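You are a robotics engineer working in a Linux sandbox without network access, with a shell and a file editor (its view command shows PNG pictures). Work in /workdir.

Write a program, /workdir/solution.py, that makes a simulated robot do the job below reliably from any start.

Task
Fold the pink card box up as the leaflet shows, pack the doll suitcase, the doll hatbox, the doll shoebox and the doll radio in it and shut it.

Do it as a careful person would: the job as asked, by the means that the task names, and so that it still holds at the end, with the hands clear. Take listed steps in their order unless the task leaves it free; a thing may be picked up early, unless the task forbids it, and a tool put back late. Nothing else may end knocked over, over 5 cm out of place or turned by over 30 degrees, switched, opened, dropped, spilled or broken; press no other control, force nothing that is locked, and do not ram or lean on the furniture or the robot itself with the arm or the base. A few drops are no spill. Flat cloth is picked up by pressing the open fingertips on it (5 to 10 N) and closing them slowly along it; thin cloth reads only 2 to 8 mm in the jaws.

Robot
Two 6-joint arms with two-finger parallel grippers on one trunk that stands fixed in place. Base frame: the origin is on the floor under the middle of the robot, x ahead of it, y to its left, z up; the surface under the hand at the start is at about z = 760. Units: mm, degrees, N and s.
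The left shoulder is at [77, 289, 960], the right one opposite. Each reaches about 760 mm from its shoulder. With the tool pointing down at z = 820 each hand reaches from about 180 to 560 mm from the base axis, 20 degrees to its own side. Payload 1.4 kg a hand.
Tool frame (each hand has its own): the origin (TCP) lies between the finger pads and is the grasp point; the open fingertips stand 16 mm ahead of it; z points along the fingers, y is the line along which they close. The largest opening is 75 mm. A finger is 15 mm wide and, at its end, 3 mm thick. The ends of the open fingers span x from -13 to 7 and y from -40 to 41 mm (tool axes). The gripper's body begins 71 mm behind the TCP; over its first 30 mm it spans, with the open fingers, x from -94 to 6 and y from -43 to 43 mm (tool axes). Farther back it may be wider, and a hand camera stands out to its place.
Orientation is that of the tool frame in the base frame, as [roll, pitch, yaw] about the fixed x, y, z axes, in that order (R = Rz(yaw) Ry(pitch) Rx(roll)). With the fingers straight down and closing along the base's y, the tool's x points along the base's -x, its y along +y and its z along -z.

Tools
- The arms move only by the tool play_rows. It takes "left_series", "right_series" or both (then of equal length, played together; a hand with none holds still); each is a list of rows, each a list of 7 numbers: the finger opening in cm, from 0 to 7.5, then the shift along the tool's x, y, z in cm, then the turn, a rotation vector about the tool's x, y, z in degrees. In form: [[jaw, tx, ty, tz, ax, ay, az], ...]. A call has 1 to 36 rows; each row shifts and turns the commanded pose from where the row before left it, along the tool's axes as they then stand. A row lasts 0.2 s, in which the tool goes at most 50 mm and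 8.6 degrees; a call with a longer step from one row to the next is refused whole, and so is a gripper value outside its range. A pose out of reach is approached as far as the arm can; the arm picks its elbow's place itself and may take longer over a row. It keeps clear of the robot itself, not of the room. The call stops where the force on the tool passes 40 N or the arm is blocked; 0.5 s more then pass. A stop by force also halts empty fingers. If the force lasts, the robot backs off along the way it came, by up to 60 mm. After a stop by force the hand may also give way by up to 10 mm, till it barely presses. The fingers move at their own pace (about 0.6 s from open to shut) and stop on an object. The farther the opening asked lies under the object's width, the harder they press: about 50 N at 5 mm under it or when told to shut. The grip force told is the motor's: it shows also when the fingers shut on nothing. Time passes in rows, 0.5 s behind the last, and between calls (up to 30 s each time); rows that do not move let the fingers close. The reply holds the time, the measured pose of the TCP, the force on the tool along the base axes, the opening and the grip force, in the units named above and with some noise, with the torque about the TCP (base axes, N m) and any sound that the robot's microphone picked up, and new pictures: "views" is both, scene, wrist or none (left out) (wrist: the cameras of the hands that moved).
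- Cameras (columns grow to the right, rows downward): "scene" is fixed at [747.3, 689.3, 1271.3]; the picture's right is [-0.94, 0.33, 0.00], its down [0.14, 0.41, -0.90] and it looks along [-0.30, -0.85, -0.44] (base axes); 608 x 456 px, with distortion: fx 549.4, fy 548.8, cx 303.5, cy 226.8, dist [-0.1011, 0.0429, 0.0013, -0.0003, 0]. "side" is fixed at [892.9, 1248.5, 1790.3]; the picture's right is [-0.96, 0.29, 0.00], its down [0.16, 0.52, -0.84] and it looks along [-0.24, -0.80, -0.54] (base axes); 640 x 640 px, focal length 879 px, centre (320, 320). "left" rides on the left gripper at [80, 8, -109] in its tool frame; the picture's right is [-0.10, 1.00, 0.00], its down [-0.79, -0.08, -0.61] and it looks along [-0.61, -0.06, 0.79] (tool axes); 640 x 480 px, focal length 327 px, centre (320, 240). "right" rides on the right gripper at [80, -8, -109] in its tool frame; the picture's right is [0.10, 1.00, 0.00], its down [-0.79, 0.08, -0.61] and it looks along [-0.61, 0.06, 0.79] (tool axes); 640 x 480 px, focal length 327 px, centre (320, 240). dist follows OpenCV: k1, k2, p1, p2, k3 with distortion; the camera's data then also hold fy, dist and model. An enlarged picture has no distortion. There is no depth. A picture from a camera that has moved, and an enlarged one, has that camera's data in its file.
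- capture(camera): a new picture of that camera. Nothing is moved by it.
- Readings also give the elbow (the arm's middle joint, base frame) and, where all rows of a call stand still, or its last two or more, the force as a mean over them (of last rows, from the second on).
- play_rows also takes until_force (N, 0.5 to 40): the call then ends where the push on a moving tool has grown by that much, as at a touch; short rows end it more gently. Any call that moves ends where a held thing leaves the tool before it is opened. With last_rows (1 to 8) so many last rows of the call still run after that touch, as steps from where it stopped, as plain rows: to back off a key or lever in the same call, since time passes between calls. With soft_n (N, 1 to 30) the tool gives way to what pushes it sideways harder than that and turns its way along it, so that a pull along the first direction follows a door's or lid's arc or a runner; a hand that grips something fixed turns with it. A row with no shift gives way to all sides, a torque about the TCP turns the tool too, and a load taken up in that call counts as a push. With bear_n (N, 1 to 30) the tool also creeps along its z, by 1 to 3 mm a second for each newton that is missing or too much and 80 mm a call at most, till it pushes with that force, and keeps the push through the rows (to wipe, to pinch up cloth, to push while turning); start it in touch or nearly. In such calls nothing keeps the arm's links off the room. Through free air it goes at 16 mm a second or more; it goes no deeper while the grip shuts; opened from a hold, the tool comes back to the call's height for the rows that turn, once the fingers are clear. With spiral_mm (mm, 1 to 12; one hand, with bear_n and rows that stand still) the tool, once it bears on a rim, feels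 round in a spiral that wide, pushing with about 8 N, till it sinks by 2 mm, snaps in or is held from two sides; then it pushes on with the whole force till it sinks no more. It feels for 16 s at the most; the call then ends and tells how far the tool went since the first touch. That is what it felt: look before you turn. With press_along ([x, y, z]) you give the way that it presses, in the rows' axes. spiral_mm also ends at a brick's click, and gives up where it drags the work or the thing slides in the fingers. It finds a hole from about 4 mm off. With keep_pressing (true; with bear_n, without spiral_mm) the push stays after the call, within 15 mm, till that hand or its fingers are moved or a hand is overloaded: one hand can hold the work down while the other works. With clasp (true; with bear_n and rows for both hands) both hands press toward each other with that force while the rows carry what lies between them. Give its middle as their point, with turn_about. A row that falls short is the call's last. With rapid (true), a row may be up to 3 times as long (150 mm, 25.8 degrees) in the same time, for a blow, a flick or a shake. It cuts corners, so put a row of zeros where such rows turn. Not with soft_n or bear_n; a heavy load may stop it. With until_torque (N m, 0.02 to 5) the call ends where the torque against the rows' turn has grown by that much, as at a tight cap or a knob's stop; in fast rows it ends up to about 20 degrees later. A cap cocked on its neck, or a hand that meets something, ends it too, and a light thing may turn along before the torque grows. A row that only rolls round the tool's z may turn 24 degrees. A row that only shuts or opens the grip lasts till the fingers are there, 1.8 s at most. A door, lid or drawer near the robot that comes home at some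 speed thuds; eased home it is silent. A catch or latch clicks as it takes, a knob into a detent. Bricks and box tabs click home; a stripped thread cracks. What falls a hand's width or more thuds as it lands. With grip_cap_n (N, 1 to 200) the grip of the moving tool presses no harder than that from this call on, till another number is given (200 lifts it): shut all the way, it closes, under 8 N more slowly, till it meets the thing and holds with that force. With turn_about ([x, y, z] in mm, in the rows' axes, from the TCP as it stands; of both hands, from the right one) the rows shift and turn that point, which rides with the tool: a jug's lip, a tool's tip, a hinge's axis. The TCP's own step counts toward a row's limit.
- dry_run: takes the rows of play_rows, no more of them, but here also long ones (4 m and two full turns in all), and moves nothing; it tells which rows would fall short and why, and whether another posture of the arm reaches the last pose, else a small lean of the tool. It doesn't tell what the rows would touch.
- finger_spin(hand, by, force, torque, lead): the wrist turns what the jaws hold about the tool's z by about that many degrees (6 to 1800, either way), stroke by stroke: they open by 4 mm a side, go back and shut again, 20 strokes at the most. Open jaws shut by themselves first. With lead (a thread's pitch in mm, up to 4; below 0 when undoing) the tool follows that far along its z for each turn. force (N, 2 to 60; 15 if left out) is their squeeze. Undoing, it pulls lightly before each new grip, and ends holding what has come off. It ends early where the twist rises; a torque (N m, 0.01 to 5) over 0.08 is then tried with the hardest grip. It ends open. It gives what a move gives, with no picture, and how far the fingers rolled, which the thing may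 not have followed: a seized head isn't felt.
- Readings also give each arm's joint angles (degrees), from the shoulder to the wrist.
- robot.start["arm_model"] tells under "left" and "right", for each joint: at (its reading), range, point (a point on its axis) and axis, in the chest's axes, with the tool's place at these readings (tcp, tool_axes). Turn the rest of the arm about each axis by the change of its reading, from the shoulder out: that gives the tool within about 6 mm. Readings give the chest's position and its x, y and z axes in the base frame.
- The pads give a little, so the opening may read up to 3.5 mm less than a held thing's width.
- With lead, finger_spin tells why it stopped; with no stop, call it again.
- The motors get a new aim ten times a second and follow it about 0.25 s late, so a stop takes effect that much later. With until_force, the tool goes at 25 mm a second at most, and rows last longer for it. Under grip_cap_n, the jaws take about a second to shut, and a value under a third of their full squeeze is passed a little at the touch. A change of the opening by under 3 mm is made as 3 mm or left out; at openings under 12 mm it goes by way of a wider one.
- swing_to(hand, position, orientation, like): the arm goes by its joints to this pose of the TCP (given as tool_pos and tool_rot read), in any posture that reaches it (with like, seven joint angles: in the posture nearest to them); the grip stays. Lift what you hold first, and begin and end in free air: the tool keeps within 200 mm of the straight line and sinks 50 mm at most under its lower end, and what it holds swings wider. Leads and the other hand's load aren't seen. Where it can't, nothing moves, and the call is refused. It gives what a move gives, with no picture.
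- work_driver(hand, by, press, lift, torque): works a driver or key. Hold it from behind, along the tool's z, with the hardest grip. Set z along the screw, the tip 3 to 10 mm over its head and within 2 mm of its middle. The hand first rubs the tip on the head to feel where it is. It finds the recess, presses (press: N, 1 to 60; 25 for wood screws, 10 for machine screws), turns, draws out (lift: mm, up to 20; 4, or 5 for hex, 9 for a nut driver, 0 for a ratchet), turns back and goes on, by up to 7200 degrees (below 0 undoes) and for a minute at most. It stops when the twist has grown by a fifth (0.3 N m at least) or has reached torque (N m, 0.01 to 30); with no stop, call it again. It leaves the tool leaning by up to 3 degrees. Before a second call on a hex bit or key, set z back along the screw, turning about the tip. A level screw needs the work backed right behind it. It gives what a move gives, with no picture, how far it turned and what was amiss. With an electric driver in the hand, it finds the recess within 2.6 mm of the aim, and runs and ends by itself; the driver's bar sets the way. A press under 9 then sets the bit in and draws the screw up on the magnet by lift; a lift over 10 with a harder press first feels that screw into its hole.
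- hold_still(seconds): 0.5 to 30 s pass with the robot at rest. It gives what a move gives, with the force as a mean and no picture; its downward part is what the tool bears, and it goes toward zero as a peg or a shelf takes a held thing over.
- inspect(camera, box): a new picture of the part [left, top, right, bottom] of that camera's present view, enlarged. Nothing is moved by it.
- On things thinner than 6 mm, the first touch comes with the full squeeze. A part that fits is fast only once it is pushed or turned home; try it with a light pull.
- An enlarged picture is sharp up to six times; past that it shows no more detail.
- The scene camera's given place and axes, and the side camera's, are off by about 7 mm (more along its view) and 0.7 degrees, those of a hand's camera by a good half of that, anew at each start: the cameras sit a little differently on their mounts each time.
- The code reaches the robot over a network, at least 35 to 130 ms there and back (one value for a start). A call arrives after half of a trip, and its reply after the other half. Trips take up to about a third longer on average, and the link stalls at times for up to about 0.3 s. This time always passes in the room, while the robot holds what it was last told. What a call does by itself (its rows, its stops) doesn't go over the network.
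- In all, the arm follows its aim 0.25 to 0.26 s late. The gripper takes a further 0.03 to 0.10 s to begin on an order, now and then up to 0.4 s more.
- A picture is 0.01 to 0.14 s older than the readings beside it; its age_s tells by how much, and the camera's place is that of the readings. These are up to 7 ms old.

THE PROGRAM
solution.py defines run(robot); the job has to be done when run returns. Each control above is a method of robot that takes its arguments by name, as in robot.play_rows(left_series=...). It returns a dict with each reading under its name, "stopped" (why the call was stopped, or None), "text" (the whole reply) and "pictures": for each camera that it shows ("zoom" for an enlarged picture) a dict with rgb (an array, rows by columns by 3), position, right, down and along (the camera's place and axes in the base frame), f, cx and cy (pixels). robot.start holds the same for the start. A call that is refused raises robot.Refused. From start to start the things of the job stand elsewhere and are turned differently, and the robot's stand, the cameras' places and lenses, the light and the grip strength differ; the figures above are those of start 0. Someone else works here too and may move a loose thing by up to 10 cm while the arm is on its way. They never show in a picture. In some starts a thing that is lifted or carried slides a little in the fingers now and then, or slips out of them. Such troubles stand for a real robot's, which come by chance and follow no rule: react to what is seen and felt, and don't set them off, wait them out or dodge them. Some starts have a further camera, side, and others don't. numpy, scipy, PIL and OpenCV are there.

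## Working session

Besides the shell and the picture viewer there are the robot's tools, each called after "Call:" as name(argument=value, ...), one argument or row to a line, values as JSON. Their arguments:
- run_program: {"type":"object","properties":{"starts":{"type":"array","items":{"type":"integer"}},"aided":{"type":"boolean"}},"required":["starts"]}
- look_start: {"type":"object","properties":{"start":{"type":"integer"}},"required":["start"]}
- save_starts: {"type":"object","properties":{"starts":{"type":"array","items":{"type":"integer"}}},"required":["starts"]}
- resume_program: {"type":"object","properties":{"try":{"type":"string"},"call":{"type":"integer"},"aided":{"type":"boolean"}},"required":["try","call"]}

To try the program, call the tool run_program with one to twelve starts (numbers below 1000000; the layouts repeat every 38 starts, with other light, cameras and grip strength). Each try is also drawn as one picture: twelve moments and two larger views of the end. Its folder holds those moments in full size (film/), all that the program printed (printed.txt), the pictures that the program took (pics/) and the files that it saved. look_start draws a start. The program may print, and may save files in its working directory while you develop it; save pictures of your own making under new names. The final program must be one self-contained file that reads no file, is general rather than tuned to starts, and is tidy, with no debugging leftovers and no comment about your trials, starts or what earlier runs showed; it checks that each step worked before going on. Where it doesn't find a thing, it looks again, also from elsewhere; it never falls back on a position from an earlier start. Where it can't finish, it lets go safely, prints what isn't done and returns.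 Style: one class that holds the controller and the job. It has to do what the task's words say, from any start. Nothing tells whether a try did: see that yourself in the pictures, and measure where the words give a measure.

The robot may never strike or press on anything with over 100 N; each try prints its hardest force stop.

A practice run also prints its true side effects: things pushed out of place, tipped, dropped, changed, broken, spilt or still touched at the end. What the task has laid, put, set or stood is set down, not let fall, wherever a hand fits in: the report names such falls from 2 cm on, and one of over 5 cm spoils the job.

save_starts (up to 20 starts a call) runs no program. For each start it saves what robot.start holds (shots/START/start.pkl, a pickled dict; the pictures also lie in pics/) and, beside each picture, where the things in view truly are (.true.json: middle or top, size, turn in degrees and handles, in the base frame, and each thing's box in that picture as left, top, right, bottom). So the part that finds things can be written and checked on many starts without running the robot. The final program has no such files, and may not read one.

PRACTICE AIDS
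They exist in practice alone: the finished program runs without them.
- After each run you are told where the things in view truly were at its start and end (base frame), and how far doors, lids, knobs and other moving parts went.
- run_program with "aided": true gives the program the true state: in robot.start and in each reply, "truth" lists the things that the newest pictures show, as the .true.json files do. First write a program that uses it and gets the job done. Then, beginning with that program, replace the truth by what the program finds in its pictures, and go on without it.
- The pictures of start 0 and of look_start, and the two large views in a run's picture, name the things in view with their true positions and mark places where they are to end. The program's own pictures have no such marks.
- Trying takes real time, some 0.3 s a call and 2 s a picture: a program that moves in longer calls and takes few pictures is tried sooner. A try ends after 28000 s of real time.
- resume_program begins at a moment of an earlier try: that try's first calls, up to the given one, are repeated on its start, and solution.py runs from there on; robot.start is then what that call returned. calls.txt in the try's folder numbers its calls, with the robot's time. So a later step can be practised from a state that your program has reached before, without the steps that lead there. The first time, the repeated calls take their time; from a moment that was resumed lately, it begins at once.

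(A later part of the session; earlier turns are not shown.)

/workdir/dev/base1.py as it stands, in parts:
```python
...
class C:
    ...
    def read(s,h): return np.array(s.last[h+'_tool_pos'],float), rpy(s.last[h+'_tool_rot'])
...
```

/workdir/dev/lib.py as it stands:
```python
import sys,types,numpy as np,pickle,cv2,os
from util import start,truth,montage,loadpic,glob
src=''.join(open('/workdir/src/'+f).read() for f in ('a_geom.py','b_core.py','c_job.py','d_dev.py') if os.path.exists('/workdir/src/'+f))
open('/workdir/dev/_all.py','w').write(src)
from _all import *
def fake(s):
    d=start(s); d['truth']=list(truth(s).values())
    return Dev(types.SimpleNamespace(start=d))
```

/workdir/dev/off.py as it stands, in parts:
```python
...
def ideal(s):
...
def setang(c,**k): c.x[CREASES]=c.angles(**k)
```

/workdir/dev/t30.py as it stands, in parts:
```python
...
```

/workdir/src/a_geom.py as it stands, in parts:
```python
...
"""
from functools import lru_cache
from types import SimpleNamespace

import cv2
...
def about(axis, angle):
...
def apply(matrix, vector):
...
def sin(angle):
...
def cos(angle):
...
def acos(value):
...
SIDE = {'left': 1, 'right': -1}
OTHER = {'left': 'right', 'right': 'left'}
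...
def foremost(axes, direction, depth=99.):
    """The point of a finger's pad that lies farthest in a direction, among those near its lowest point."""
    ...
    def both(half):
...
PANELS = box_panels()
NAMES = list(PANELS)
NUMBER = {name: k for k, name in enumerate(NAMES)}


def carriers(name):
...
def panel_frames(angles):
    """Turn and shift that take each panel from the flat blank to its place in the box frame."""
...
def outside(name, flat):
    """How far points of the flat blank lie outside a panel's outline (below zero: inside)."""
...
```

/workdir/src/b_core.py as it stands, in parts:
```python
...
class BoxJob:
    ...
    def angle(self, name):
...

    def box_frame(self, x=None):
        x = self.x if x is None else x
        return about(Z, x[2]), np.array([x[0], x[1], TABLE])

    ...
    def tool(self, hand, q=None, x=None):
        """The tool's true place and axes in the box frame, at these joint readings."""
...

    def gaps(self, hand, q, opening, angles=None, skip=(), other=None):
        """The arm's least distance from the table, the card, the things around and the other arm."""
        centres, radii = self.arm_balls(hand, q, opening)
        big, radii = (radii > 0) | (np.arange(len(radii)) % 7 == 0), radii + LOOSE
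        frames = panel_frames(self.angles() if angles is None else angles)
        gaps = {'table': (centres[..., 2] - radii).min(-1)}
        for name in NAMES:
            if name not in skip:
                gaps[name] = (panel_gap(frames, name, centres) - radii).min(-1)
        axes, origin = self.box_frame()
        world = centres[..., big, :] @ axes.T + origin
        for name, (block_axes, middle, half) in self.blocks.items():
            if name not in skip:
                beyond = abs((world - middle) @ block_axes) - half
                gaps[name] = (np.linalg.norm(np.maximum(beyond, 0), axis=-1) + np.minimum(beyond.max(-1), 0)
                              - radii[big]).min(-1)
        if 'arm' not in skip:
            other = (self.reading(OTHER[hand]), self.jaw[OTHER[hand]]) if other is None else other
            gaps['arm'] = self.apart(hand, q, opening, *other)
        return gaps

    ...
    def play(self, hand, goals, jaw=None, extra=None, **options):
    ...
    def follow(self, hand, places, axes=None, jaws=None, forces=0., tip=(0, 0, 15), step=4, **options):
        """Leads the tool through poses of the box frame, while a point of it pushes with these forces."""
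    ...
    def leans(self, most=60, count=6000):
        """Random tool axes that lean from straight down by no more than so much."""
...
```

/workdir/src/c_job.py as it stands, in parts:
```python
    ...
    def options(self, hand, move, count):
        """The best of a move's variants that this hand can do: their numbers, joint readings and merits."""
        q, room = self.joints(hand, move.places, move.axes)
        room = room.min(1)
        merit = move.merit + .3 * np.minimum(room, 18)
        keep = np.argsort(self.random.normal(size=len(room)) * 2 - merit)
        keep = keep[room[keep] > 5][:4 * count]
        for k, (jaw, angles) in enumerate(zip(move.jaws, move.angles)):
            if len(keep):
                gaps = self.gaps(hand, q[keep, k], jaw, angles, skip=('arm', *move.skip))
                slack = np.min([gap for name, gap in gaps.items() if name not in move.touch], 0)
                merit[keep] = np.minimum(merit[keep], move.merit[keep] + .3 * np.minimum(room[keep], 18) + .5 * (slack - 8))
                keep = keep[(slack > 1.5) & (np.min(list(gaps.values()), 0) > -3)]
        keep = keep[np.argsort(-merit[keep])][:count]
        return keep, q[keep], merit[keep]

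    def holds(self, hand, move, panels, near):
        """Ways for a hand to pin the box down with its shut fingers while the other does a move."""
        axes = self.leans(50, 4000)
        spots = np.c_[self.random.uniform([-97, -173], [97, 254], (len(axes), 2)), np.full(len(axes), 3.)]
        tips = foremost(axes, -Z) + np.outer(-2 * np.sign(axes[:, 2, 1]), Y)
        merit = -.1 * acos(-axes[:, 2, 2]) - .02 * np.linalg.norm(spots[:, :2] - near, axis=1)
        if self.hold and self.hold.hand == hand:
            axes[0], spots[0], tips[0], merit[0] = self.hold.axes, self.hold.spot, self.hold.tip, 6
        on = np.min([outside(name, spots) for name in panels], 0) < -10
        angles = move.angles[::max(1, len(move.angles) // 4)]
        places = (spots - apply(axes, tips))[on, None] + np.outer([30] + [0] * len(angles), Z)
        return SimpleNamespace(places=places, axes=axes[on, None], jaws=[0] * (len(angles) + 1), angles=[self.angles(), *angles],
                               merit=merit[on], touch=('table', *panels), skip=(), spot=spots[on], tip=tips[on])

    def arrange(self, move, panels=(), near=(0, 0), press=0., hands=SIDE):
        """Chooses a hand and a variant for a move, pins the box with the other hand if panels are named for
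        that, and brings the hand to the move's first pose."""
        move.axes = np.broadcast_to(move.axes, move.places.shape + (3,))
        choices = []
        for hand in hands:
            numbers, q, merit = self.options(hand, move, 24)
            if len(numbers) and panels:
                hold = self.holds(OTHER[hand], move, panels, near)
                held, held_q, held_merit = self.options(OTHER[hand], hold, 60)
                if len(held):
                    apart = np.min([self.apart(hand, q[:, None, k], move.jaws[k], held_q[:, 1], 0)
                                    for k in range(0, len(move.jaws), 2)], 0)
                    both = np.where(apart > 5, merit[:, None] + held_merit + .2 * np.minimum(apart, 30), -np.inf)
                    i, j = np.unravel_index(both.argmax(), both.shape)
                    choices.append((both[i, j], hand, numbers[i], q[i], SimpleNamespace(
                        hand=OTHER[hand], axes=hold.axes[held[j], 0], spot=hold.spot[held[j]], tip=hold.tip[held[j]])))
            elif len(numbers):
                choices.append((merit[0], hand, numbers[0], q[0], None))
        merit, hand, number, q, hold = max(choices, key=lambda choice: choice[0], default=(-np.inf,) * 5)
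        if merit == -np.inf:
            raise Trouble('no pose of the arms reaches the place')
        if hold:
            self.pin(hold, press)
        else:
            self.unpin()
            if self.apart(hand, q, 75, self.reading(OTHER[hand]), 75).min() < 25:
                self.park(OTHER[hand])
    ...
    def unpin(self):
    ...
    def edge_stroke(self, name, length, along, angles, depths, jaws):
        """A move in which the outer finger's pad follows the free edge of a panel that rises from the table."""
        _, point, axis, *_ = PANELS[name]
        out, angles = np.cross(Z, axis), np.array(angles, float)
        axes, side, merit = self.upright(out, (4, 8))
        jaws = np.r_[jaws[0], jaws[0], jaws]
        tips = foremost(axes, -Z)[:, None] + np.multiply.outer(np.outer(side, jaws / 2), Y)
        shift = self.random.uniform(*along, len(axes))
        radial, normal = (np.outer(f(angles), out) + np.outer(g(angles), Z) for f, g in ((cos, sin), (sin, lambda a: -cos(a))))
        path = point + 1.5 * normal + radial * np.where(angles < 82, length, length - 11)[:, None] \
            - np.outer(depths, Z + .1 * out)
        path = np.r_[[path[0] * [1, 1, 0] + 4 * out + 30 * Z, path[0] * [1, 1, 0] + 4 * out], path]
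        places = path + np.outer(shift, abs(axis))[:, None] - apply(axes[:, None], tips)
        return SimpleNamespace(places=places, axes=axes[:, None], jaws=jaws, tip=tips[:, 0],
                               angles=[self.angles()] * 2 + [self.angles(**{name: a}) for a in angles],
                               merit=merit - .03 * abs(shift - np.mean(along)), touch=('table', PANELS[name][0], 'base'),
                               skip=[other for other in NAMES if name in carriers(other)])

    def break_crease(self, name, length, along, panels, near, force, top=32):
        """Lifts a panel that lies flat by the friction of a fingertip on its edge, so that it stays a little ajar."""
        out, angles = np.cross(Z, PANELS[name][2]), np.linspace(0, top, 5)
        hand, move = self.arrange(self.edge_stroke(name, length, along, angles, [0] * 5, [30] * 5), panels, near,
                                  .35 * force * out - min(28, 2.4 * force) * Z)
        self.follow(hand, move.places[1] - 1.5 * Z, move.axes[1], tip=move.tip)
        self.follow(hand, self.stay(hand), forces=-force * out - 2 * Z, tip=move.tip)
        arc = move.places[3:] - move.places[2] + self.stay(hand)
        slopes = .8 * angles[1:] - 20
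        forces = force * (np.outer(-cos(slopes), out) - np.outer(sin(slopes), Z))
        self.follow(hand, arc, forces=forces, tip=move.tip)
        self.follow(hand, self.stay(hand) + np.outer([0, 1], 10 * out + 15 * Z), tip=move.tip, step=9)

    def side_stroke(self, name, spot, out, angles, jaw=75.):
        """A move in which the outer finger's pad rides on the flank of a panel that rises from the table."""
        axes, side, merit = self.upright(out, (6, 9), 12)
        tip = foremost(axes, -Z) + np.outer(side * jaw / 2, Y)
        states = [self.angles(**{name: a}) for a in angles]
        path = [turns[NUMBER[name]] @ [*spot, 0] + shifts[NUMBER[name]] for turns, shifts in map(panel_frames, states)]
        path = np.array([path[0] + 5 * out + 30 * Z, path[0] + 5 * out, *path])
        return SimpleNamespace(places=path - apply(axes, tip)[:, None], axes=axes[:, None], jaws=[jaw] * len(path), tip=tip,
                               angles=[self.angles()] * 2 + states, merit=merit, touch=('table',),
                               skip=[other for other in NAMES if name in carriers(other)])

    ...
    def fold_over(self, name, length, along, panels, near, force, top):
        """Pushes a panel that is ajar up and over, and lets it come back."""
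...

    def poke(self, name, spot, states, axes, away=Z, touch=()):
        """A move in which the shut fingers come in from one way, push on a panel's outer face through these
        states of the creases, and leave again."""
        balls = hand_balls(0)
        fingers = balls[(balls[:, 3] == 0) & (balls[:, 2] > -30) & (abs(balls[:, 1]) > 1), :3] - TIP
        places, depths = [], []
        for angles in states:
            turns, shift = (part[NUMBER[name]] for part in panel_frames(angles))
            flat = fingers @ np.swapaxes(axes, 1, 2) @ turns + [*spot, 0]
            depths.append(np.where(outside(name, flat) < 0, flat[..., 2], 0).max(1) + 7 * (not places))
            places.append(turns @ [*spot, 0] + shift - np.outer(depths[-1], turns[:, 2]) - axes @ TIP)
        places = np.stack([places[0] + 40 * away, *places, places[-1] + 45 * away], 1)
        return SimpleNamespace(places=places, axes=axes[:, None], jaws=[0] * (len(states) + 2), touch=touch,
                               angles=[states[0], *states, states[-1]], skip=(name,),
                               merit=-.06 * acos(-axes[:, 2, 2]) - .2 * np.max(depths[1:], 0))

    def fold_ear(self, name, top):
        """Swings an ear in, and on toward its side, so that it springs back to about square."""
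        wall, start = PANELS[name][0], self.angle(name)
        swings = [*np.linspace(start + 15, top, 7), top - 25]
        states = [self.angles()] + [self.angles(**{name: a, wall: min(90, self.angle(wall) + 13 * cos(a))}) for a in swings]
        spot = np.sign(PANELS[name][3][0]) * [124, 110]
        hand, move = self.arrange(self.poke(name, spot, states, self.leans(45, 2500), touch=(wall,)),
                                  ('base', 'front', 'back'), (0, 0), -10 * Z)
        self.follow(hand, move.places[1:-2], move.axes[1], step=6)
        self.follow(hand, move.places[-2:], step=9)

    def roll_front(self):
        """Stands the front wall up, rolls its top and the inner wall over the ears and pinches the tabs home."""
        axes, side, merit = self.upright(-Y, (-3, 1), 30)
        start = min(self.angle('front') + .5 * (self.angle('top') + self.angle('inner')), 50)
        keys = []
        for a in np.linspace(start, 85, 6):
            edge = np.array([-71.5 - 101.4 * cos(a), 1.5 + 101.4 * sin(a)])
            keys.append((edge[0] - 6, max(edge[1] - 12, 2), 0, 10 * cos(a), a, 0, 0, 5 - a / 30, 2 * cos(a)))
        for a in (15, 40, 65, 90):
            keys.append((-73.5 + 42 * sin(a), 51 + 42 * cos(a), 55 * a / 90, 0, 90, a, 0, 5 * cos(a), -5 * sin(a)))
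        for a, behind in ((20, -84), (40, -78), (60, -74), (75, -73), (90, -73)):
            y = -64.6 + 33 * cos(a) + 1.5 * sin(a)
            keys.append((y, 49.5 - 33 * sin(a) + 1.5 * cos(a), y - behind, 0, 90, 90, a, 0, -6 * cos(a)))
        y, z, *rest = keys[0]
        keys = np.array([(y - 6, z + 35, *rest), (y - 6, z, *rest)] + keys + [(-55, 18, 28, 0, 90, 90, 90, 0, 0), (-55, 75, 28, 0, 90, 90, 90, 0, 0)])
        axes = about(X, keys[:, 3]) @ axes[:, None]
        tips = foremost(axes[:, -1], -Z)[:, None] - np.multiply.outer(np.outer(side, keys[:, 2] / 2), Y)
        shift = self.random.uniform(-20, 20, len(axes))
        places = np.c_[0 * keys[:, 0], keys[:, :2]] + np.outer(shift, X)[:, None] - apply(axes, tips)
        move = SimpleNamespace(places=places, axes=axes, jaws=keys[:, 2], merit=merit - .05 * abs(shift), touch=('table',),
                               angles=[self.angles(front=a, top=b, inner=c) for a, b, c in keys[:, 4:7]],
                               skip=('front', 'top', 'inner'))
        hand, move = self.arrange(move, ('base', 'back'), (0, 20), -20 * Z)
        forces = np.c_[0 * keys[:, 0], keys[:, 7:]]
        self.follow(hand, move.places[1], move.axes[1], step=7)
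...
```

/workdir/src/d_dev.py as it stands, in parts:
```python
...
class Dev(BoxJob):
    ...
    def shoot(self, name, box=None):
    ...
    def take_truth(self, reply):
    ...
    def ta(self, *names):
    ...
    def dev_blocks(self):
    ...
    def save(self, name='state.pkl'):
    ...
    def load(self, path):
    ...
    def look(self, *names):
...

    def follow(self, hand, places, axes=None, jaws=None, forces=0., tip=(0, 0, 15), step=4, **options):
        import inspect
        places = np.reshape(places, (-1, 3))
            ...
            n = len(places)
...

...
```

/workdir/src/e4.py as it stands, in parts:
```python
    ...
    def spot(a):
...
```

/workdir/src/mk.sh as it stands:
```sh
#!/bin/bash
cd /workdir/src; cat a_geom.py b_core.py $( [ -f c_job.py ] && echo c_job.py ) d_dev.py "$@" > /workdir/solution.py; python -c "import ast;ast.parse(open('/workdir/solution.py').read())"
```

View /workdir/m1.png

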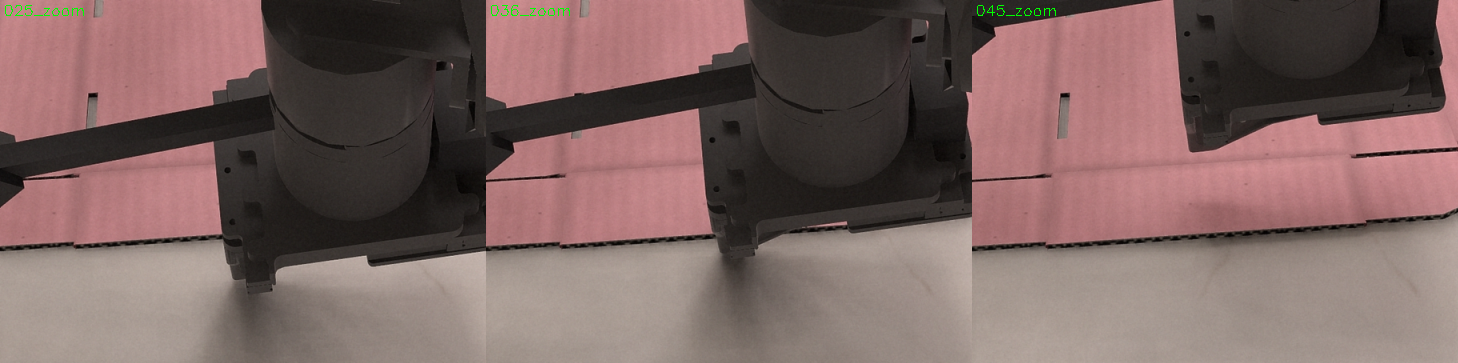

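```bash
cd /workdir/dev; cat t31.py; cat util.py; python t30.py | head -42
```

```text
from lib import *
from util import rect
import sys
ims=[]
for s in map(int,sys.argv[1:]):
    d=start(s); T=truth(s); b=T['pink card box']
    sc=.5
    im=rect(d['pictures']['side'],(0,0),-90,-450,650,-50,950,sc,761).copy()
    px=lambda p:(int((-p[1]+450)*sc),int((950-p[0])*sc))
    R=about(Z,b['yaw'])[:2,:2]
    for n,(_,_,_,o,_) in PANELS.items():
        cv2.polylines(im,[np.array([px(R@p+b['centre'][:2]) for p in o])],True,(255,255,0),1)
    cv2.rectangle(im,px((165,420)),px((-40,-420)),(0,255,255),1)
    for y in (300,-300): cv2.circle(im,px((60,y)),5,(0,255,0),-1)
    cv2.putText(im,str(s),(5,20),0,.7,(0,255,0),2); ims.append(im)
montage(ims,3,'/workdir/m1.png')
import json,glob,pickle,numpy as np,cv2
from PIL import Image
def truth(s):
    T={}
    for f in glob.glob(f'/workdir/shots/{s}/pics/*.true.json'):
        for t in json.load(open(f))['things']: T[t['name']]=t
    return T
def start(s): return pickle.load(open(f'/workdir/shots/{s}/start.pkl','rb'))
def Rz(a):
    a=np.radians(a); return np.array([[np.cos(a),-np.sin(a),0],[np.sin(a),np.cos(a),0],[0,0,1]])
def proj(p,P):
    R=np.array([p['right'],p['down'],p['along']],float)
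    q=(np.asarray(P,float)-np.array(p['position']))@R.T
    x=q[...,0]/q[...,2]; y=q[...,1]/q[...,2]
    if 'dist' in p:
        k1,k2,p1,p2,k3=p['dist']; r2=x*x+y*y; g=1+k1*r2+k2*r2*r2+k3*r2**3
        x,y=x*g+2*p1*x*y+p2*(r2+2*x*x), y*g+p1*(r2+2*y*y)+2*p2*x*y
    u=np.stack([p['f']*x+p['cx'],p.get('fy',p['f'])*y+p['cy']],-1)
    u[q[...,2]<=0]=-1e4
    return u
def rect(p,c,yaw,x0,x1,y0,y1,sc,z=763):
    X,Y=np.meshgrid(np.arange(x0,x1,1/sc),np.arange(y1,y0,-1/sc))
    P=np.stack([X,Y,0*X],-1)@Rz(yaw).T+np.array([c[0],c[1],z])
    u=proj(p,P).astype(np.float32)
    return cv2.remap(p['rgb'],u[...,0],u[...,1],cv2.INTER_CUBIC)
def loadpic(path):
    p=json.load(open(path[:-4]+'.json')); p['rgb']=np.array(Image.open(path).convert('RGB')); return p
def montage(ims,n,out):
    h=max(i.shape[0] for i in ims); w=max(i.shape[1] for i in ims)
    W=np.zeros((h*((len(ims)+n-1)//n),w*n,3),np.uint8)
    for k,i in enumerate(ims): W[(k//n)*h:(k//n)*h+i.shape[0],(k%n)*w:(k%n)*w+i.shape[1]]=i
    Image.fromarray(W).save(out)
34 c=[370. -38.] yaw=-139 L=[  12. -458.] |459| R=[406.  -6.] |406| items best 593 L593 R744 side=True
 9 c=[ 283. -105.] yaw=-130 L=[-167. -431.] |462| R=[293. -45.] |296| items best 575 L575 R714 side=True
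32 c=[381. -39.] yaw=-135 L=[ -13. -467.] |467| R=[412. -42.] |414| items best 627 L627 R801 side=True
33 c=[ 340. -101.] yaw=-162 L=[ 142. -468.] |489| R=[328. 103.] |344| items best 538 L538 R702 side=True
11 c=[ 263. -173.] yaw=-161 L=[  38. -513.] |515| R=[233.  54.] |239| items best 523 L523 R600 side=True
14 c=[ 317. -146.] yaw=-124 L=[-226. -462.] |515| R=[ 271. -127.] |300| items best 578 L578 R725 side=True
 4 c=[ 373. -109.] yaw=-152 L=[  84. -508.] |515| R=[366.  22.] |367| items best 598 L598 R718 side=True
13 c=[ 301. -158.] yaw=-128 L=[-213. -472.] |518| R=[ 260. -102.] |280| items best 515 L515 R641 side=True
26 c=[ 280. -182.] yaw=-124 L=[-277. -452.] |530| R=[ 221. -116.] |250| items best 607 L607 R719 side=True
17 c=[ 260. -195.] yaw=-134 L=[-217. -488.] |534| R=[214. -71.] |226| items best 539 L539 R644 side=True
23 c=[ 280. -190.] yaw=-115 L=[-351. -406.] |537| R=[ 193. -153.] |246| items best 527 L527 R644 side=True
37 c=[ 338. -160.] yaw=-134 L=[-138. -520.] |537| R=[ 294. -103.] |311| items best 522 L522 R645 side=True
25 c=[ 397. -119.] yaw=-125 L=[-150. -516.] |538| R=[ 342. -172.] |383| items best 603 L603 R780 side=True
 6 c=[ 282. -190.] yaw=-137 L=[-172. -510.] |538| R=[237. -71.] |248| items best 581 L581 R592 side=True
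18 c=[ 280. -192.] yaw=-135 L=[-192. -503.] |539| R=[232. -79.] |245| items best 612 L612 R700 side=True
 1 c=[ 334. -171.] yaw=-148 L=[ -17. -545.] |545| R=[301. -36.] |303| items best 621 L621 R657 side=True
12 c=[ 400. -126.] yaw=-142 L=[   6. -545.] |545| R=[375. -72.] |382| items best 674 L674 R797 side=True
31 c=[ 358. -167.] yaw=-118 L=[-272. -482.] |554| R=[ 257. -201.] |326| items best 610 L610 R672 side=True
 7 c=[ 313. -193.] yaw=-148 L=[ -47. -552.] |554| R=[271. -43.] |275| items best 541 L541 R625 side=True
28 c=[ 363. -168.] yaw=-147 L=[  -1. -558.] |558| R=[326. -54.] |331| items best 583 L583 R662 side=True
19 c=[ 339. -216.] yaw=-120 L=[-307. -500.] |587| R=[ 212. -200.] |291| items best 673 L673 R725 side=True
35 c=[ 376. -203.] yaw=-151 L=[  33. -593.] |594| R=[323. -68.] |331| items best 616 L639 R663 side=True
 5 c=[ 416. -180.] yaw=-61 L=[-592.  -79.] |598| R=[ -68. -370.] |376| items best 476 L476 R672 side=True
15 c=[ 370. -212.] yaw=-112 L=[-359. -479.] |599| R=[ 198. -254.] |322| items best 676 L676 R793 side=True
30 c=[ 444. -160.] yaw=-127 L=[-136. -584.] |599| R=[ 343. -222.] |409| items best 692 L692 R794 side=True
21 c=[ 315. -245.] yaw=-159 L=[  43. -600.] |602| R=[258. -40.] |261| items best 532 L532 R599 side=True
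27 c=[ 437. -169.] yaw=-111 L=[-303. -520.] |602| R=[ 257. -305.] |399| items best 492 L492 R645 side=True
22 c=[ 421. -183.] yaw=-120 L=[-238. -554.] |603| R=[ 282. -254.] |379| items best 723 L723 R805 side=True
 0 c=[ 411. -192.] yaw=-137 L=[ -79. -599.] |604| R=[ 330. -160.] |367| items best 641 L641 R705 side=True
 8 c=[ 286. -273.] yaw=-123 L=[-357. -502.] |616| R=[ 146. -175.] |228| items best 574 L585 R605 side=True
10 c=[ 468. -182.] yaw=-91 L=[-475. -416.] |631| R=[ 125. -406.] |425| items best 485 L485 R666 side=True
29 c=[ 470. -185.] yaw=-109 L=[-325. -546.] |635| R=[ 242. -350.] |426| items best 475 L475 R646 side=True
20 c=[ 492. -173.] yaw=-115 L=[-246. -591.] |641| R=[ 298. -338.] |450| items best 497 L497 R652 side=True
24 c=[ 368. -271.] yaw=-128 L=[-260. -594.] |649| R=[ 212. -225.] |309| items best 645 L654 R688 side=True
36 c=[ 443. -229.] yaw=-67 L=[-637. -146.] |653| R=[ -84. -380.] |390| items best 410 L410 R599 side=True
 2 c=[ 350. -290.] yaw=-108 L=[-472. -458.] |657| R=[  99. -273.] |290| items best 607 L640 R610 side=True
16 c=[ 486. -212.] yaw=-103 L=[-403. -530.] |666| R=[ 182. -395.] |435| items best 519 L519 R724 side=True
 3 c=[ 504. -202.] yaw=-94 L=[-470. -478.] |670| R=[ 129. -436.] |455| items best 470 L470 R636 side=True
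```

```bash
cd /workdir/dev; sed -i 's/sc=.5$/sc=.36/; s/montage(ims,3,/montage(ims,4,/' t31.py; python t31.py 25 34 9 11 17 8 2 22 5 10 3 27
```

```text
(no output)
```

View /workdir/m1.png

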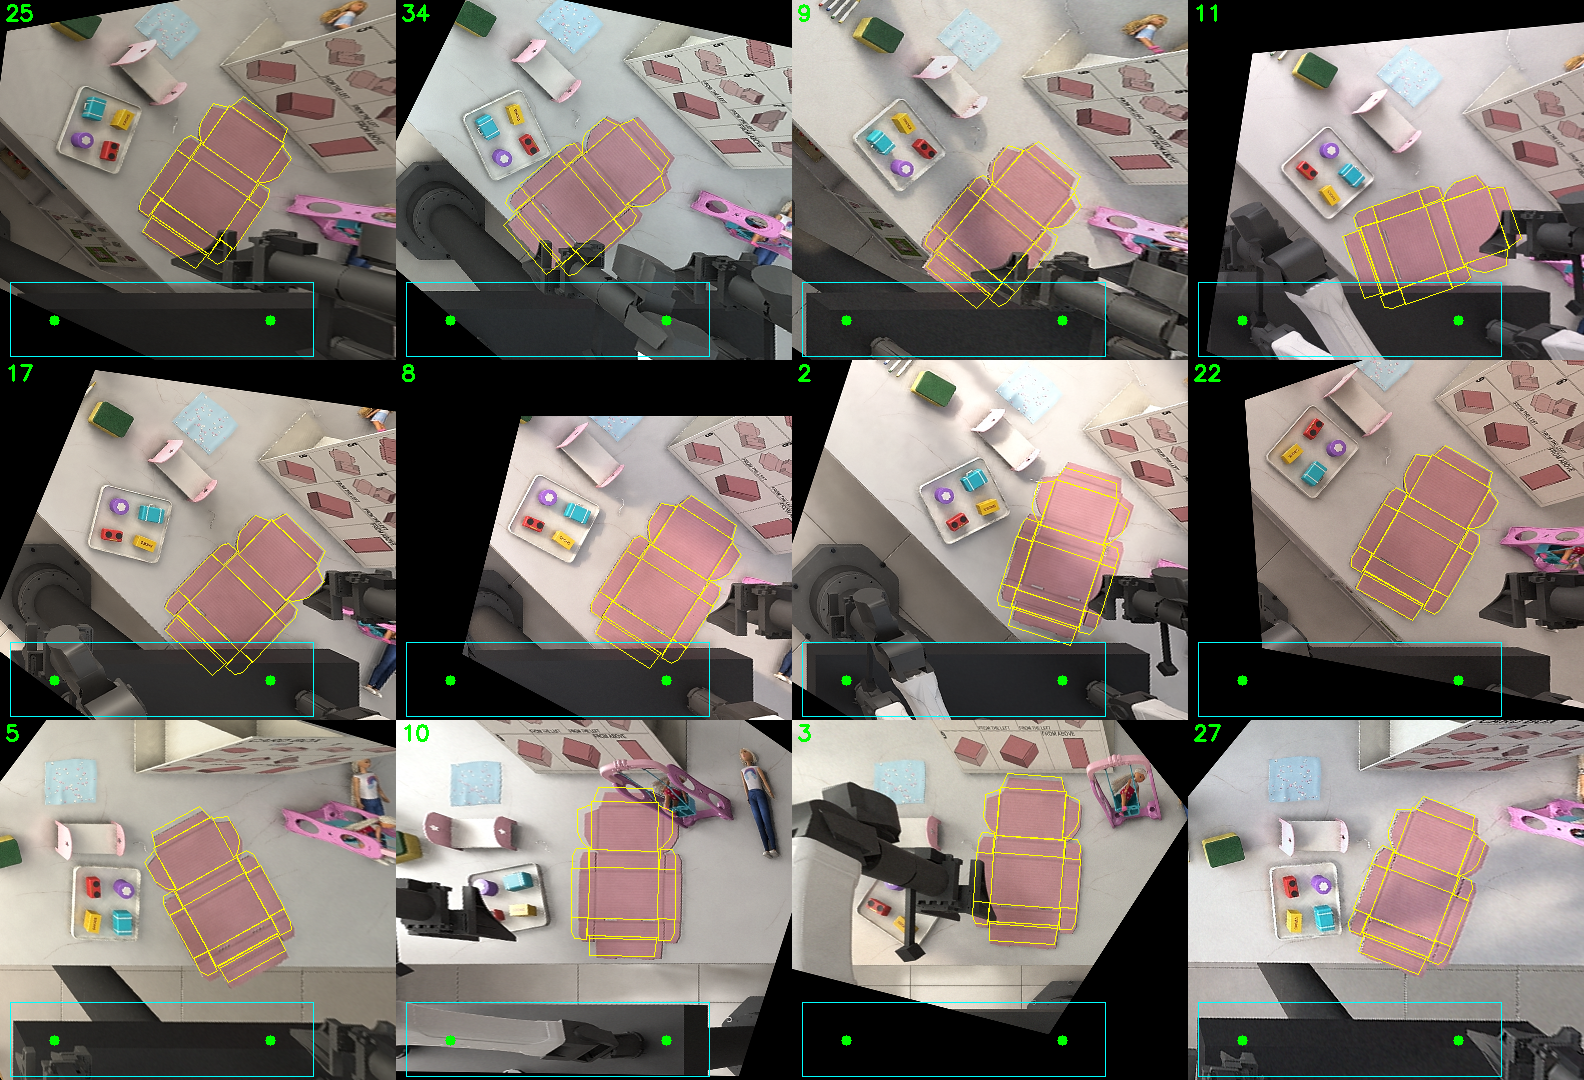

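```bash
cd /workdir/src; cp c_job.py /workdir/dev/c_job_old.py; python - <<'EOF'
import re
b=open('b_core.py').read()
b=b.replace('''    def box_frame(self, x=None):''','''    def shape(self, anchor='base', **changes):
        """The panels' frames after these changes of the creases, if one panel stays where it is."""
        (turns, shifts), (old_turns, old_shifts) = panel_frames(self.angles(**changes)), panel_frames(self.angles())
        k = NUMBER[anchor]
        back = old_turns[k] @ turns[k].T
        return back @ turns, (shifts - shifts[k]) @ back.T + old_shifts[k]

    def box_frame(self, x=None):''')
b=b.replace("def gaps(self, hand, q, opening, angles=None, skip=(), other=None):","def gaps(self, hand, q, opening, frames=None, skip=(), other=None):")
b=b.replace("frames = panel_frames(self.angles() if angles is None else angles)","frames = frames or panel_frames(self.angles())")
open('b_core.py','w').write(b)
c=open('c_job.py').read()
c=c.replace("for k, (jaw, angles) in enumerate(zip(move.jaws, move.angles)):","for k, (jaw, shape) in enumerate(zip(move.jaws, move.shapes)):").replace("q[keep, k], jaw, angles,","q[keep, k], jaw, shape,")
i=c.index("    def holds("); j=c.index("    def arrange(")
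c=c[:i]+'''    def holds(self, hand, move, region):
        """Ways for a hand to pin the box down with its shut fingers, somewhere between two corners, during a move."""
        axes = self.leans(50, 2500)
        spots = np.c_[self.random.uniform(*region, (len(axes), 2)), np.full(len(axes), 3.)]
        tips = foremost(axes, -Z) + np.outer(-2 * np.sign(axes[:, 2, 1]), Y)
        merit = -.1 * acos(-axes[:, 2, 2]) - .02 * np.linalg.norm(spots[:, :2] - np.mean(region, 0), axis=1)
        if self.hold and self.hold.hand == hand and np.array_equal(np.clip(self.hold.spot[:2], *region), self.hold.spot[:2]):
            axes[0], spots[0], tips[0], merit[0] = self.hold.axes, self.hold.spot, self.hold.tip, 6
        shapes = move.shapes[::-max(1, len(move.shapes) // 4)]
        places = (spots - apply(axes, tips))[:, None] + np.outer([30] + [0] * len(shapes), Z)
        under = [name for name in NAMES if outside(name, spots).min() < 5 and abs(self.angle(name)) < 20 or name == 'base']
        return SimpleNamespace(places=places, axes=axes[:, None], jaws=[0] * (len(shapes) + 1), shapes=[self.shape(), *shapes],
                               merit=merit, touch=('table', *under), skip=(), spot=spots, tip=tips)

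'''+c[j:]
c=c.replace("def arrange(self, move, panels=(), near=(0, 0), press=0., hands=SIDE):","def arrange(self, move, region=None, press=0., hands=SIDE):")
c=c.replace("if len(numbers) and panels:","if len(numbers) and region:").replace("self.holds(OTHER[hand], move, panels, near)","self.holds(OTHER[hand], move, region)")
c=c.replace("if panels are named for","if a region is named for")
c=c.replace("angles=[self.angles()] * 2 + [self.angles(**{name: a}) for a in angles]","shapes=[self.shape()] * 2 + [self.shape(**{name: a}) for a in angles]")
c=c.replace("def break_crease(self, name, length, along, panels, near, force, top=32):","def break_crease(self, name, length, along, region, force, top=32):")
c=c.replace("[30] * 5), panels, near,\n                                  .35","[30] * 5), region,\n                                  .35")
i=c.index("    def side_stroke("); j=c.index("    def poke(")
c=c[:i]+'''    def fold_over(self, name, length, along, region, force, press):
        """Pushes a panel that is ajar up and over, presses it nearly flat, and lets it come back."""
        out = np.cross(Z, PANELS[name][2])
        angles = np.r_[np.linspace(min(max(self.angle(name), 4), 60), 78, 6), 90, 105, 120, 135, 150, 168]
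        depths = np.where(angles < 82, np.minimum(length * sin(angles), 7 + angles / 10), 0)
        move = self.edge_stroke(name, length, along, angles, depths, np.interp(angles, [45, 90], [60, 30]))
        hand, move = self.arrange(move, region, -min(28, 2.8 * force) * Z)
        self.follow(hand, move.places[1] - Z, move.axes[1], tip=move.tip)
        forces = np.outer(np.interp(angles, [45, 80, 135, 168], [-force, -.6 * force, -.6 * force, -.25 * press]), out) + \\
            np.outer(np.interp(angles, [0, 15, 40, 90, 135, 168], [0, .25 * force, .25 * force, 0, -force, -press]), Z)
        self.follow(hand, move.places[2:], jaws=move.jaws[2:], forces=forces, tip=move.tip)
        self.follow(hand, [*move.places[:7:-1], move.places[8] + 14 * out, move.places[8] + 14 * out + 30 * Z], tip=move.tip, step=7)

    def grip(self, name, spots, inward, slant, shapes, count=2500, opening=36, **more):
        """A move in which the fingers come over a panel's edge, take it by its faces and go with it through these shapes."""
        k, side = NUMBER[name], self.random.choice([-1., 1.], count)
        slants, share = self.random.uniform(*slant, count), self.random.random(count)
        y, z = np.outer(side, Z), apply(about(Z, slants), inward)
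        axes = np.stack([np.cross(y, z), y, z], -1)
        places = np.c_[spots[0] + np.outer(share, np.subtract(spots[1], spots[0])), np.full(count, 1.5)]
        shapes = [self.shape()] * 2 + shapes
        turns, shifts = np.array([s[0][k] for s in shapes]), np.array([s[1][k] for s in shapes])
        places = places[:, None] - np.eye(len(shapes))[0, :, None] * 45 * z[:, None]
        return SimpleNamespace(**dict(
            places=apply(turns, places) + shifts, axes=turns @ axes[:, None], jaws=[opening] * 2 + [3] * (len(shapes) - 2),
            shapes=shapes, merit=-.06 * abs(slants - np.mean(slant)) - 2 * abs(share - .5), touch=(), skip=(name,)) | more)

    def take(self, hand, move):
        self.follow(hand, move.places[1], move.axes[1], step=7)
        self.play(hand, [self.goal[hand]] * 3, 0)

    def let_go(self, hand, opening=36, way=45):
        place, axes = self.tool(hand, self.goal[hand])
        self.follow(hand, [place, place - way * axes[:, 2]], jaws=opening, step=8)

    def break_front(self, top=42):
        """Pins the front wall and tips the rest of the blank up by a side, so that the front stays ajar."""
        shapes = [self.shape('front', front=a) for a in np.linspace(0, top, 5)[1:]]
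        moves = [self.grip(name, [(s * 131, 15), (s * 131, 50)], -s * X, (-45, 45), shapes) for name, s in (('sideL', -1), ('sideR', 1))]
        hand, move = self.arrange(moves, ((-22, -92), (22, -83)), -22 * Z)
        self.take(hand, move)
        lift = move.axes[2:] @ move.axes[1].T @ Z
        self.follow(hand, move.places[2:], move.axes[2:], forces=2.5 * lift, step=6)
        self.follow(hand, move.places[-2:0:-1], move.axes[-2:0:-1], step=8)
        self.let_go(hand)

'''+c[j:]
c=c.replace('''        for angles in states:
            turns, shift = (part[NUMBER[name]] for part in panel_frames(angles))''','''        for shape in states:
            turns, shift = (part[NUMBER[name]] for part in shape)''')
c=c.replace("angles=[states[0], *states, states[-1]]","shapes=[states[0], *states, states[-1]]")
c=c.replace("states = [self.angles()] + [self.angles(**{name: a, wall: min(90, self.angle(wall) + 13 * cos(a))}) for a in swings]","states = [self.shape()] + [self.shape(**{name: a, wall: min(91, self.angle(wall) + 13 * cos(a))}) for a in swings]")
c=c.replace("np.linspace(start + 15, top, 7), top - 25]","np.linspace(start + 15, top, 8), top - 25]")
c=c.replace("touch=(wall,)),\n                                  ('base', 'front', 'back'), (0, 0), -10 * Z)","touch=(wall,)), MIDDLE, -10 * Z)")
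c=c.replace("angles=[self.angles(front=a, top=b, inner=c)","shapes=[self.shape(front=a, top=b, inner=c)")
c=c.replace("self.arrange(move, ('base', 'back'), (0, 20), -20 * Z)","self.arrange(move, ((-70, 5), (70, 60)), -20 * Z)")
c=c.replace('''        move.axes = np.broadcast_to(move.axes, move.places.shape + (3,))
        choices = []
        for hand in hands:
''','''        choices = []
        for move, hand in product(moves if isinstance(moves, list) else [moves], hands):
            move.axes = np.broadcast_to(move.axes, move.places.shape + (3,))
''').replace("def arrange(self, move, region","def arrange(self, moves, region")
c=c.replace("choices.append((both[i, j], hand, numbers[i]","choices.append((both[i, j], hand, move, numbers[i]").replace("choices.append((merit[0], hand, numbers[0]","choices.append((merit[0], hand, move, numbers[0]")
c=c.replace("merit, hand, number, q, hold = max(choices, key=lambda choice: choice[0], default=(-np.inf,) * 5)","merit, hand, move, number, q, hold = max(choices, key=lambda choice: choice[0], default=(-np.inf,) * 6)")
open('c_job.py','w').write(c)
a=open('a_geom.py').read()
a=a.replace("from functools import lru_cache\n","from functools import lru_cache\nfrom itertools import product\n")
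a=a.replace("NUMBER = {name: k for k, name in enumerate(NAMES)}\n","NUMBER = {name: k for k, name in enumerate(NAMES)}\nMIDDLE = (-60, -55), (60, 55)\n")
open('a_geom.py','w').write(a)
EOF
cat ../dev/off.py ../dev/t32.py ../dev/lib.py
```

```text
"""offline dry run: ideal robot, no physics"""
from lib import *
import _all,sys
class Ideal:
    def __init__(s,st):
        s.start=st; s.q={h:np.array(st[h+'_joint angles'])[[0,1,3,4,5,6]] for h in SIDE}; s.aim={h:forward(h,s.q[h]) for h in SIDE}; s.w={h:75. for h in SIDE}; s.n=0
    def play_rows(s,left_series=None,right_series=None,**k):
        r={'stopped':None,'text':''}; s.n+=1
        for h,rows in (('left',left_series),('right',right_series)):
            for row in rows or []:
                p,R=s.aim[h]; s.aim[h]=(p+R@np.array(row[1:4])*10,R@turn(row[4:])); s.w[h]=row[0]*10
            s.q[h]=s.c.goal[h]
            r[h+'_joint angles']=np.insert(s.q[h],2,0); r[h+'_grip_width']=s.w[h]; r[h+'_contact_force']=[0,0,0]
        return r
def ideal(s):
    d=start(s); d['truth']=list(truth(s).values()); r=Ideal(d); c=Dev(r); r.c=c
    c.x[BOX]=c.tb(); c.dev_blocks(); c.status=lambda *a,**k:None
    return c
def setang(c,**k): c.x[CREASES]=c.angles(**k)
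from off import *
c=ideal(25); setang(c,sideR=70)
c.fold_over('sideL', 48.1, (-40, 40), ('base',), (-40, 0), 8, 144); setang(c,sideL=72)
for name in ('earR', 'earL'):
    c.fold_ear(name, 152); setang(c,**{name:85})
c.break_crease('front', 101.4, (-25, 25), ('base',), (0, -20), 7); setang(c,front=10); c.roll_front()
print(c.robot.n)
import sys,types,numpy as np,pickle,cv2,os
from util import start,truth,montage,loadpic,glob
src=''.join(open('/workdir/src/'+f).read() for f in ('a_geom.py','b_core.py','c_job.py','d_dev.py') if os.path.exists('/workdir/src/'+f))
open('/workdir/dev/_all.py','w').write(src)
from _all import *
def fake(s):
    d=start(s); d['truth']=list(truth(s).values())
    return Dev(types.SimpleNamespace(start=d))
```

```bash
cd /workdir/dev; cat > t32.py <<'EOF'
from off import *
c=ideal(25); setang(c,sideR=89,sideL=70,earR=-38,rearR=-38)
c.fold_over('sideL', 48.1, (-40, 40), MIDDLE, 8, 26); setang(c,sideL=92,earL=-45,rearL=-45)
for name in ('earR', 'earL','rearR','rearL'):
    c.fold_ear(name, 155); setang(c,**{name:82})
c.break_front(); setang(c,front=10); c.roll_front()
print(c.robot.n)
EOF
python t32.py
```

```text
   arranged left q [37.8 55.9 68.2 37.1 83.3  5.1] lean 20 at [-102.1   -7.9   20.1] hold (array([23.9,  9.7,  3. ]), 19) 3s
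   arranged right q [ 27.2  -4.  152.8  21.7  96.5  86.9] lean 11 at [137.5 -93.   43.6] hold (array([-21.4,   8.3,   3. ]), 36) 2s
   arranged left q [ 32.1  27.4 117.9   3.2  72.4 -28.5] lean 36 at [-140.9  -93.3   43.5] hold (array([13.2, 30.2,  3. ]), 9) 3s
   arranged right q [ -4.7  34.6 102.7  46.   84.1  34.6] lean 7 at [138.8  91.6  43.6] hold (array([-33.1, -17.4,   3. ]), 16) 2s
   arranged right q [ 24.6  59.8  54.8  49.2  71.2 -57. ] lean 25 at [-134.1   85.2   44.9] hold (array([-17. , -48.2,   3. ]), 30) 3s
   arranged left q [41.5 64.3 48.1 46.8 94.2  5.4] lean 21 at [-95.3  32.2  36. ] hold (array([ -1.5, -89.8,   3. ]), 22) 4s
   arranged left q [ 51.7  23.9 126.1  13.6  63.7 -71.4] lean 31 at [ -12.4 -185.6   23.6] hold (array([16.6, 39. ,  3. ]), 27) 2s
71
```

```bash
cd /workdir/src; cat > e7.py <<'EOF'


def run(robot):
    c = Dev(robot); c.load('/workdir/runs/030_start25/state.pkl'); c.dev_blocks(); c.look()
    def see(): c.take_truth(robot.capture(camera='side')); c.calls += 1; c.look(); print('   now', c.ta())
    c.fold_over('sideL', 48.1, (-40, 40), MIDDLE, 8, 26); see(); c.save('sides.pkl')
    for name in ('earR', 'rearR', 'earL', 'rearL'):
        c.fold_ear(name, 155); see()
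    c.save('ears.pkl')
    c.break_front(); see(); c.save('ajar.pkl')
EOF
./mk.sh e7.py; tail -3 ../runs/030_start25/calls.txt
```

```text
84 245.6 s hold_still
85 245.7 s capture
86 246.5 s play_rows
```

Call:
resume_program(
  try="030_start25",
  call=86,
  aided=true,
)

```text
start 25: the program ran to its end; ended at 448 s after 57 calls; force stops 0; side effects: gift front is still touched; picture: runs/031_start25/film.png
truly, at the start (base frame, mm): pink card box middle [397.0, -119.0, 761.0], turned -125.0 degrees; doll suitcase middle [655.0, 205.0, 773.0], turned 163.0 degrees; pink card box inside top [399.0, -120.0, 763.0], turned -125.0 degrees; doll hatbox middle [569.0, 235.0, 773.0], turned 159.0 degrees; doll shoebox middle [624.0, 125.0, 773.0], turned 152.0 degrees; doll radio middle [539.0, 158.0, 772.0], turned 165.0 degrees; pink card box inner wall middle [275.0, -32.0, 761.0], turned to 0.0 degrees (shut 90.0, open 0.0); pink card box wall top middle [297.0, -48.0, 761.0], turned to -0.0 degrees (shut 90.0, open 0.0); pink card box front wall middle [319.0, -64.0, 761.0], turned to -0.0 degrees (shut 90.0, open 0.0); pink card box right front ear middle [248.0, -161.0, 761.0], turned to -0.0 degrees (shut 90.0, open 0.0); pink card box right side middle [328.0, -217.0, 761.0], turned to 0.0 degrees (shut 90.0, open 0.0); pink card box left front ear middle [387.0, 36.0, 761.0], turned to -0.0 degrees (shut 90.0, open 0.0); pink card box left side middle [467.0, -20.0, 761.0], turned to 0.0 degrees (shut 90.0, open 0.0); pink card box back wall middle [476.0, -174.0, 761.0], turned to -0.0 degrees (shut 90.0, open 0.0); pink card box right back ear middle [406.0, -272.0, 761.0], turned to 0.0 degrees (shut 90.0, open 0.0);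 small white tray middle [597.0, 180.0, 765.0], turned 159.0 degrees
truly, at the end (base frame, mm): pink card box middle [398.0, -118.0, 762.0], turned -125.0 degrees; doll suitcase middle [655.0, 205.0, 773.0], turned 163.0 degrees; pink card box inside top [399.0, -119.0, 764.0], turned -125.0 degrees; doll hatbox middle [569.0, 235.0, 773.0], turned 159.0 degrees; doll shoebox middle [624.0, 125.0, 773.0], turned 152.0 degrees; doll radio middle [539.0, 158.0, 772.0], turned 165.0 degrees; pink card box front wall middle [319.0, -64.0, 761.0], turned to 0.6 degrees (shut 90.0, open 0.0); pink card box wall top middle [297.0, -48.0, 761.0], turned to 0.1 degrees (shut 90.0, open 0.0); pink card box left side middle [454.0, -38.0, 786.0], turned to 87.1 degrees (shut 90.0, open 0.0); pink card box right front ear middle [296.0, -137.0, 792.0], turned to 81.3 degrees (shut 90.0, open 0.0); pink card box inner wall middle [275.0, -33.0, 762.0], turned to 0.0 degrees (shut 90.0, open 0.0); pink card box left front ear middle [377.0, -19.0, 787.0], turned to 78.9 degrees (shut 90.0, open 0.0); pink card box left back ear middle [501.0, -103.0, 788.0], turned to 73.8 degrees (shut 90.0, open 0.0); pink card box right side middle [339.0, -202.0, 786.0], turned to 76.2 degrees (shut 90.0, open 0.0); pink card box back wall middle [476.0, -173.0, 763.0], turned to 0.6 degrees (shut 90.0, open 0.0); twist tie middle [616.0, -32.0, 764.0], turned -135.0 degrees
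truly, parts that move: pink card box inner wall turns from 90 (shut) to 0 (open) degrees: 0 at the start, 0 to 0 on the way, 0 at the end; pink card box wall top turns from 90 (shut) to 0 (open) degrees: -0 at the start, -0 to 0.1 on the way, 0.1 at the end; pink card box front wall turns from 90 (shut) to 0 (open) degrees: -0 at the start, -0 to 41.4 on the way, 0.6 at the end; pink card box right front ear turns from 90 (shut) to 0 (open) degrees: -0 at the start, -71 to 160 on the way, 81.3 at the end; pink card box right side turns from 90 (shut) to 0 (open) degrees: 0 at the start, 0 to 159.9 on the way, 76.2 at the end; pink card box left front ear turns from 90 (shut) to 0 (open) degrees: -0 at the start, -43.2 to 153.9 on the way, 78.9 at the end; pink card box left side turns from 90 (shut) to 0 (open) degrees: 0 at the start, 0 to 152 on the way, 87.1 at the end; pink card box back wall turns from 90 (shut) to 0 (open) degrees: -0 at the start, -0.8 to 1.4 on the way, 0.6 at the end
0.4] w 50.0 sideR=89 sideL=72 earR=-38 rearR=-38 box [ 398. -118. -125.] t=273/117
 94 l fold_over tip [-71.5 -18.9   7.1] err [-1.  -9.7 -2.2] F [-5.5 -0.4 28. ] w 30.6 sideL=152 earL=-43 rearL=-43  t=279/128
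 95 l fold_over tip [-121.1   -9.5   63.2] err [ 0.8 -0.3 -4.1] F [-0.3 -0.2 -1.7] w 30.4 sideL=86 earL=-38 rearL=-38  t=285/139
   now 
saved sides.pkl at call 96
   arranged right q [ 30.6  -3.8 153.1  20.4  73.7 -82.2] lean 19 at [142.1 -87.3  43.3] hold (array([-29.2, -25.2,   3. ]), 33) 36s
103 r fold_ear tip [ 76.6 -42.1  36.4] err [ 1.4 -6.4  1.4] F [-1.2 -0.4  0.5] w 0.0 sideR=85 earR=160  t=314/196
104 r fold_ear tip [ 63.3 -49.4  81.6] err [1.2 1.1 1.1] F [-0.   0.2 -1.5] w 0.0 sideR=82 earR=82  t=317/203
   now 
   arranged right q [-7.  42.2 93.8 56.  80.4 36.5] lean 13 at [141.6  93.3  37.9] hold (array([-29.2, -25.2,   3. ]), 33) 24s
109 r fold_ear tip [85.1 38.4 34.7] err [-0.4  5.1 -0.5] F [-1.8  2.4 -0.2] w 0.0 sideR=79 rearR=157  t=337/250
110 r fold_ear tip [71.9 49.  83.7] err [2.1 1.6 0.2] F [-1.9  2.2 -1.7] w 0.0 sideR=76 rearR=80  t=339/255
   now 
   arranged left q [29.6 37.3 97.3 36.  85.7 72.4] lean 9 at [-138.8  -92.5   41.8] hold (array([23.1, 11.2,  3. ]), 10) 33s
119 l fold_ear tip [-72.8 -44.1  37. ] err [ 0.7 -6.9  0. ] F [ 1.5 -2.6  0.8] w 0.0 sideL=88 earL=154  t=369/309
120 l fold_ear tip [-61.4 -54.7  77.4] err [ 0.5 -1.5 -5.1] F [ 0.1 -0.4 -1.5] w 0.0 sideL=82 earL=80  t=371/314
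   now 
   arranged left q [ 28.8  63.8  56.2  35.8  50.  -98. ] lean 43 at [-144.6   86.5   35.2] hold (array([ 59.8, -30.5,   3. ]), 12) 37s
128 l fold_ear tip [-73.8  49.6  46.2] err [ 2.5 13.2  7.5] F [0.4 5.2 0.4] w 0.0 sideL=90 rearL=145  t=402/368
129 l fold_ear tip [-64.   56.2  79.2] err [-2.7  0.2 -7. ] F [-0.3 -2.2 -1. ] w 0.0 sideL=86 rearL=74  t=404/373
   now 
saved ears.pkl at call 130
   arranged left q [38.8 64.1 48.  47.4 84.9  5.6] lean 20 at [-98.8  30.6  35.9] hold (array([  2.5, -85.7,   3. ]), 22) 38s
138 l take tip [-99.2  38.4  23.7] err [-1.3  2.8  1.9] F [ 0.5 -3.2  0.1] w 36.0   t=437/416
140 l break_front tip [-99.6  -2.4  94.6] err [-1.8  3.1  6.2] F [-1.1  0.1  4.8] w 2.2 front=41 earR=81 earL=82 box [ 383. -108. -125.] t=443/429
141 l break_front tip [-101.6   39.8   24.3] err [-3.8  4.1  2.4] F [-0.8 -6.4 -0.1] w 2.2 front=-0 back=1 earL=79 box [ 398. -118. -125.] t=446/437
142 l let_go tip [-102.8   20.    58.2] err [-2.2 -0.3 -5.8] F [ 0.6  4.1 -1.4] w 35.6   t=448/441
   now 
saved ajar.pkl at call 143
```

```bash
cd /workdir/src; python - <<'EOF'
d=open('d_dev.py').read()
d=d.replace("    def follow(self, hand, places","""    def see(self):
        self.take_truth(self.robot.capture(camera='side')); self.calls += 1; self.look(); print('   now', self.ta())

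    def follow(self, hand, places""",1)
open('d_dev.py','w').write(d)
EOF
cat > e7.py <<'EOF'


def run(robot):
    c = Dev(robot); c.load('/workdir/runs/031_start25/ajar.pkl'); c.dev_blocks(); c.look()
    c.unpin(); c.see()
    c.split = ('roll_front',)
    c.roll_front(); c.see(); c.shoot('left'); c.shoot('right'); c.save()
EOF
./mk.sh e7.py; tail -2 ../runs/031_start25/calls.txt
```

```text
142 448.1 s play_rows
143 448.2 s capture
```

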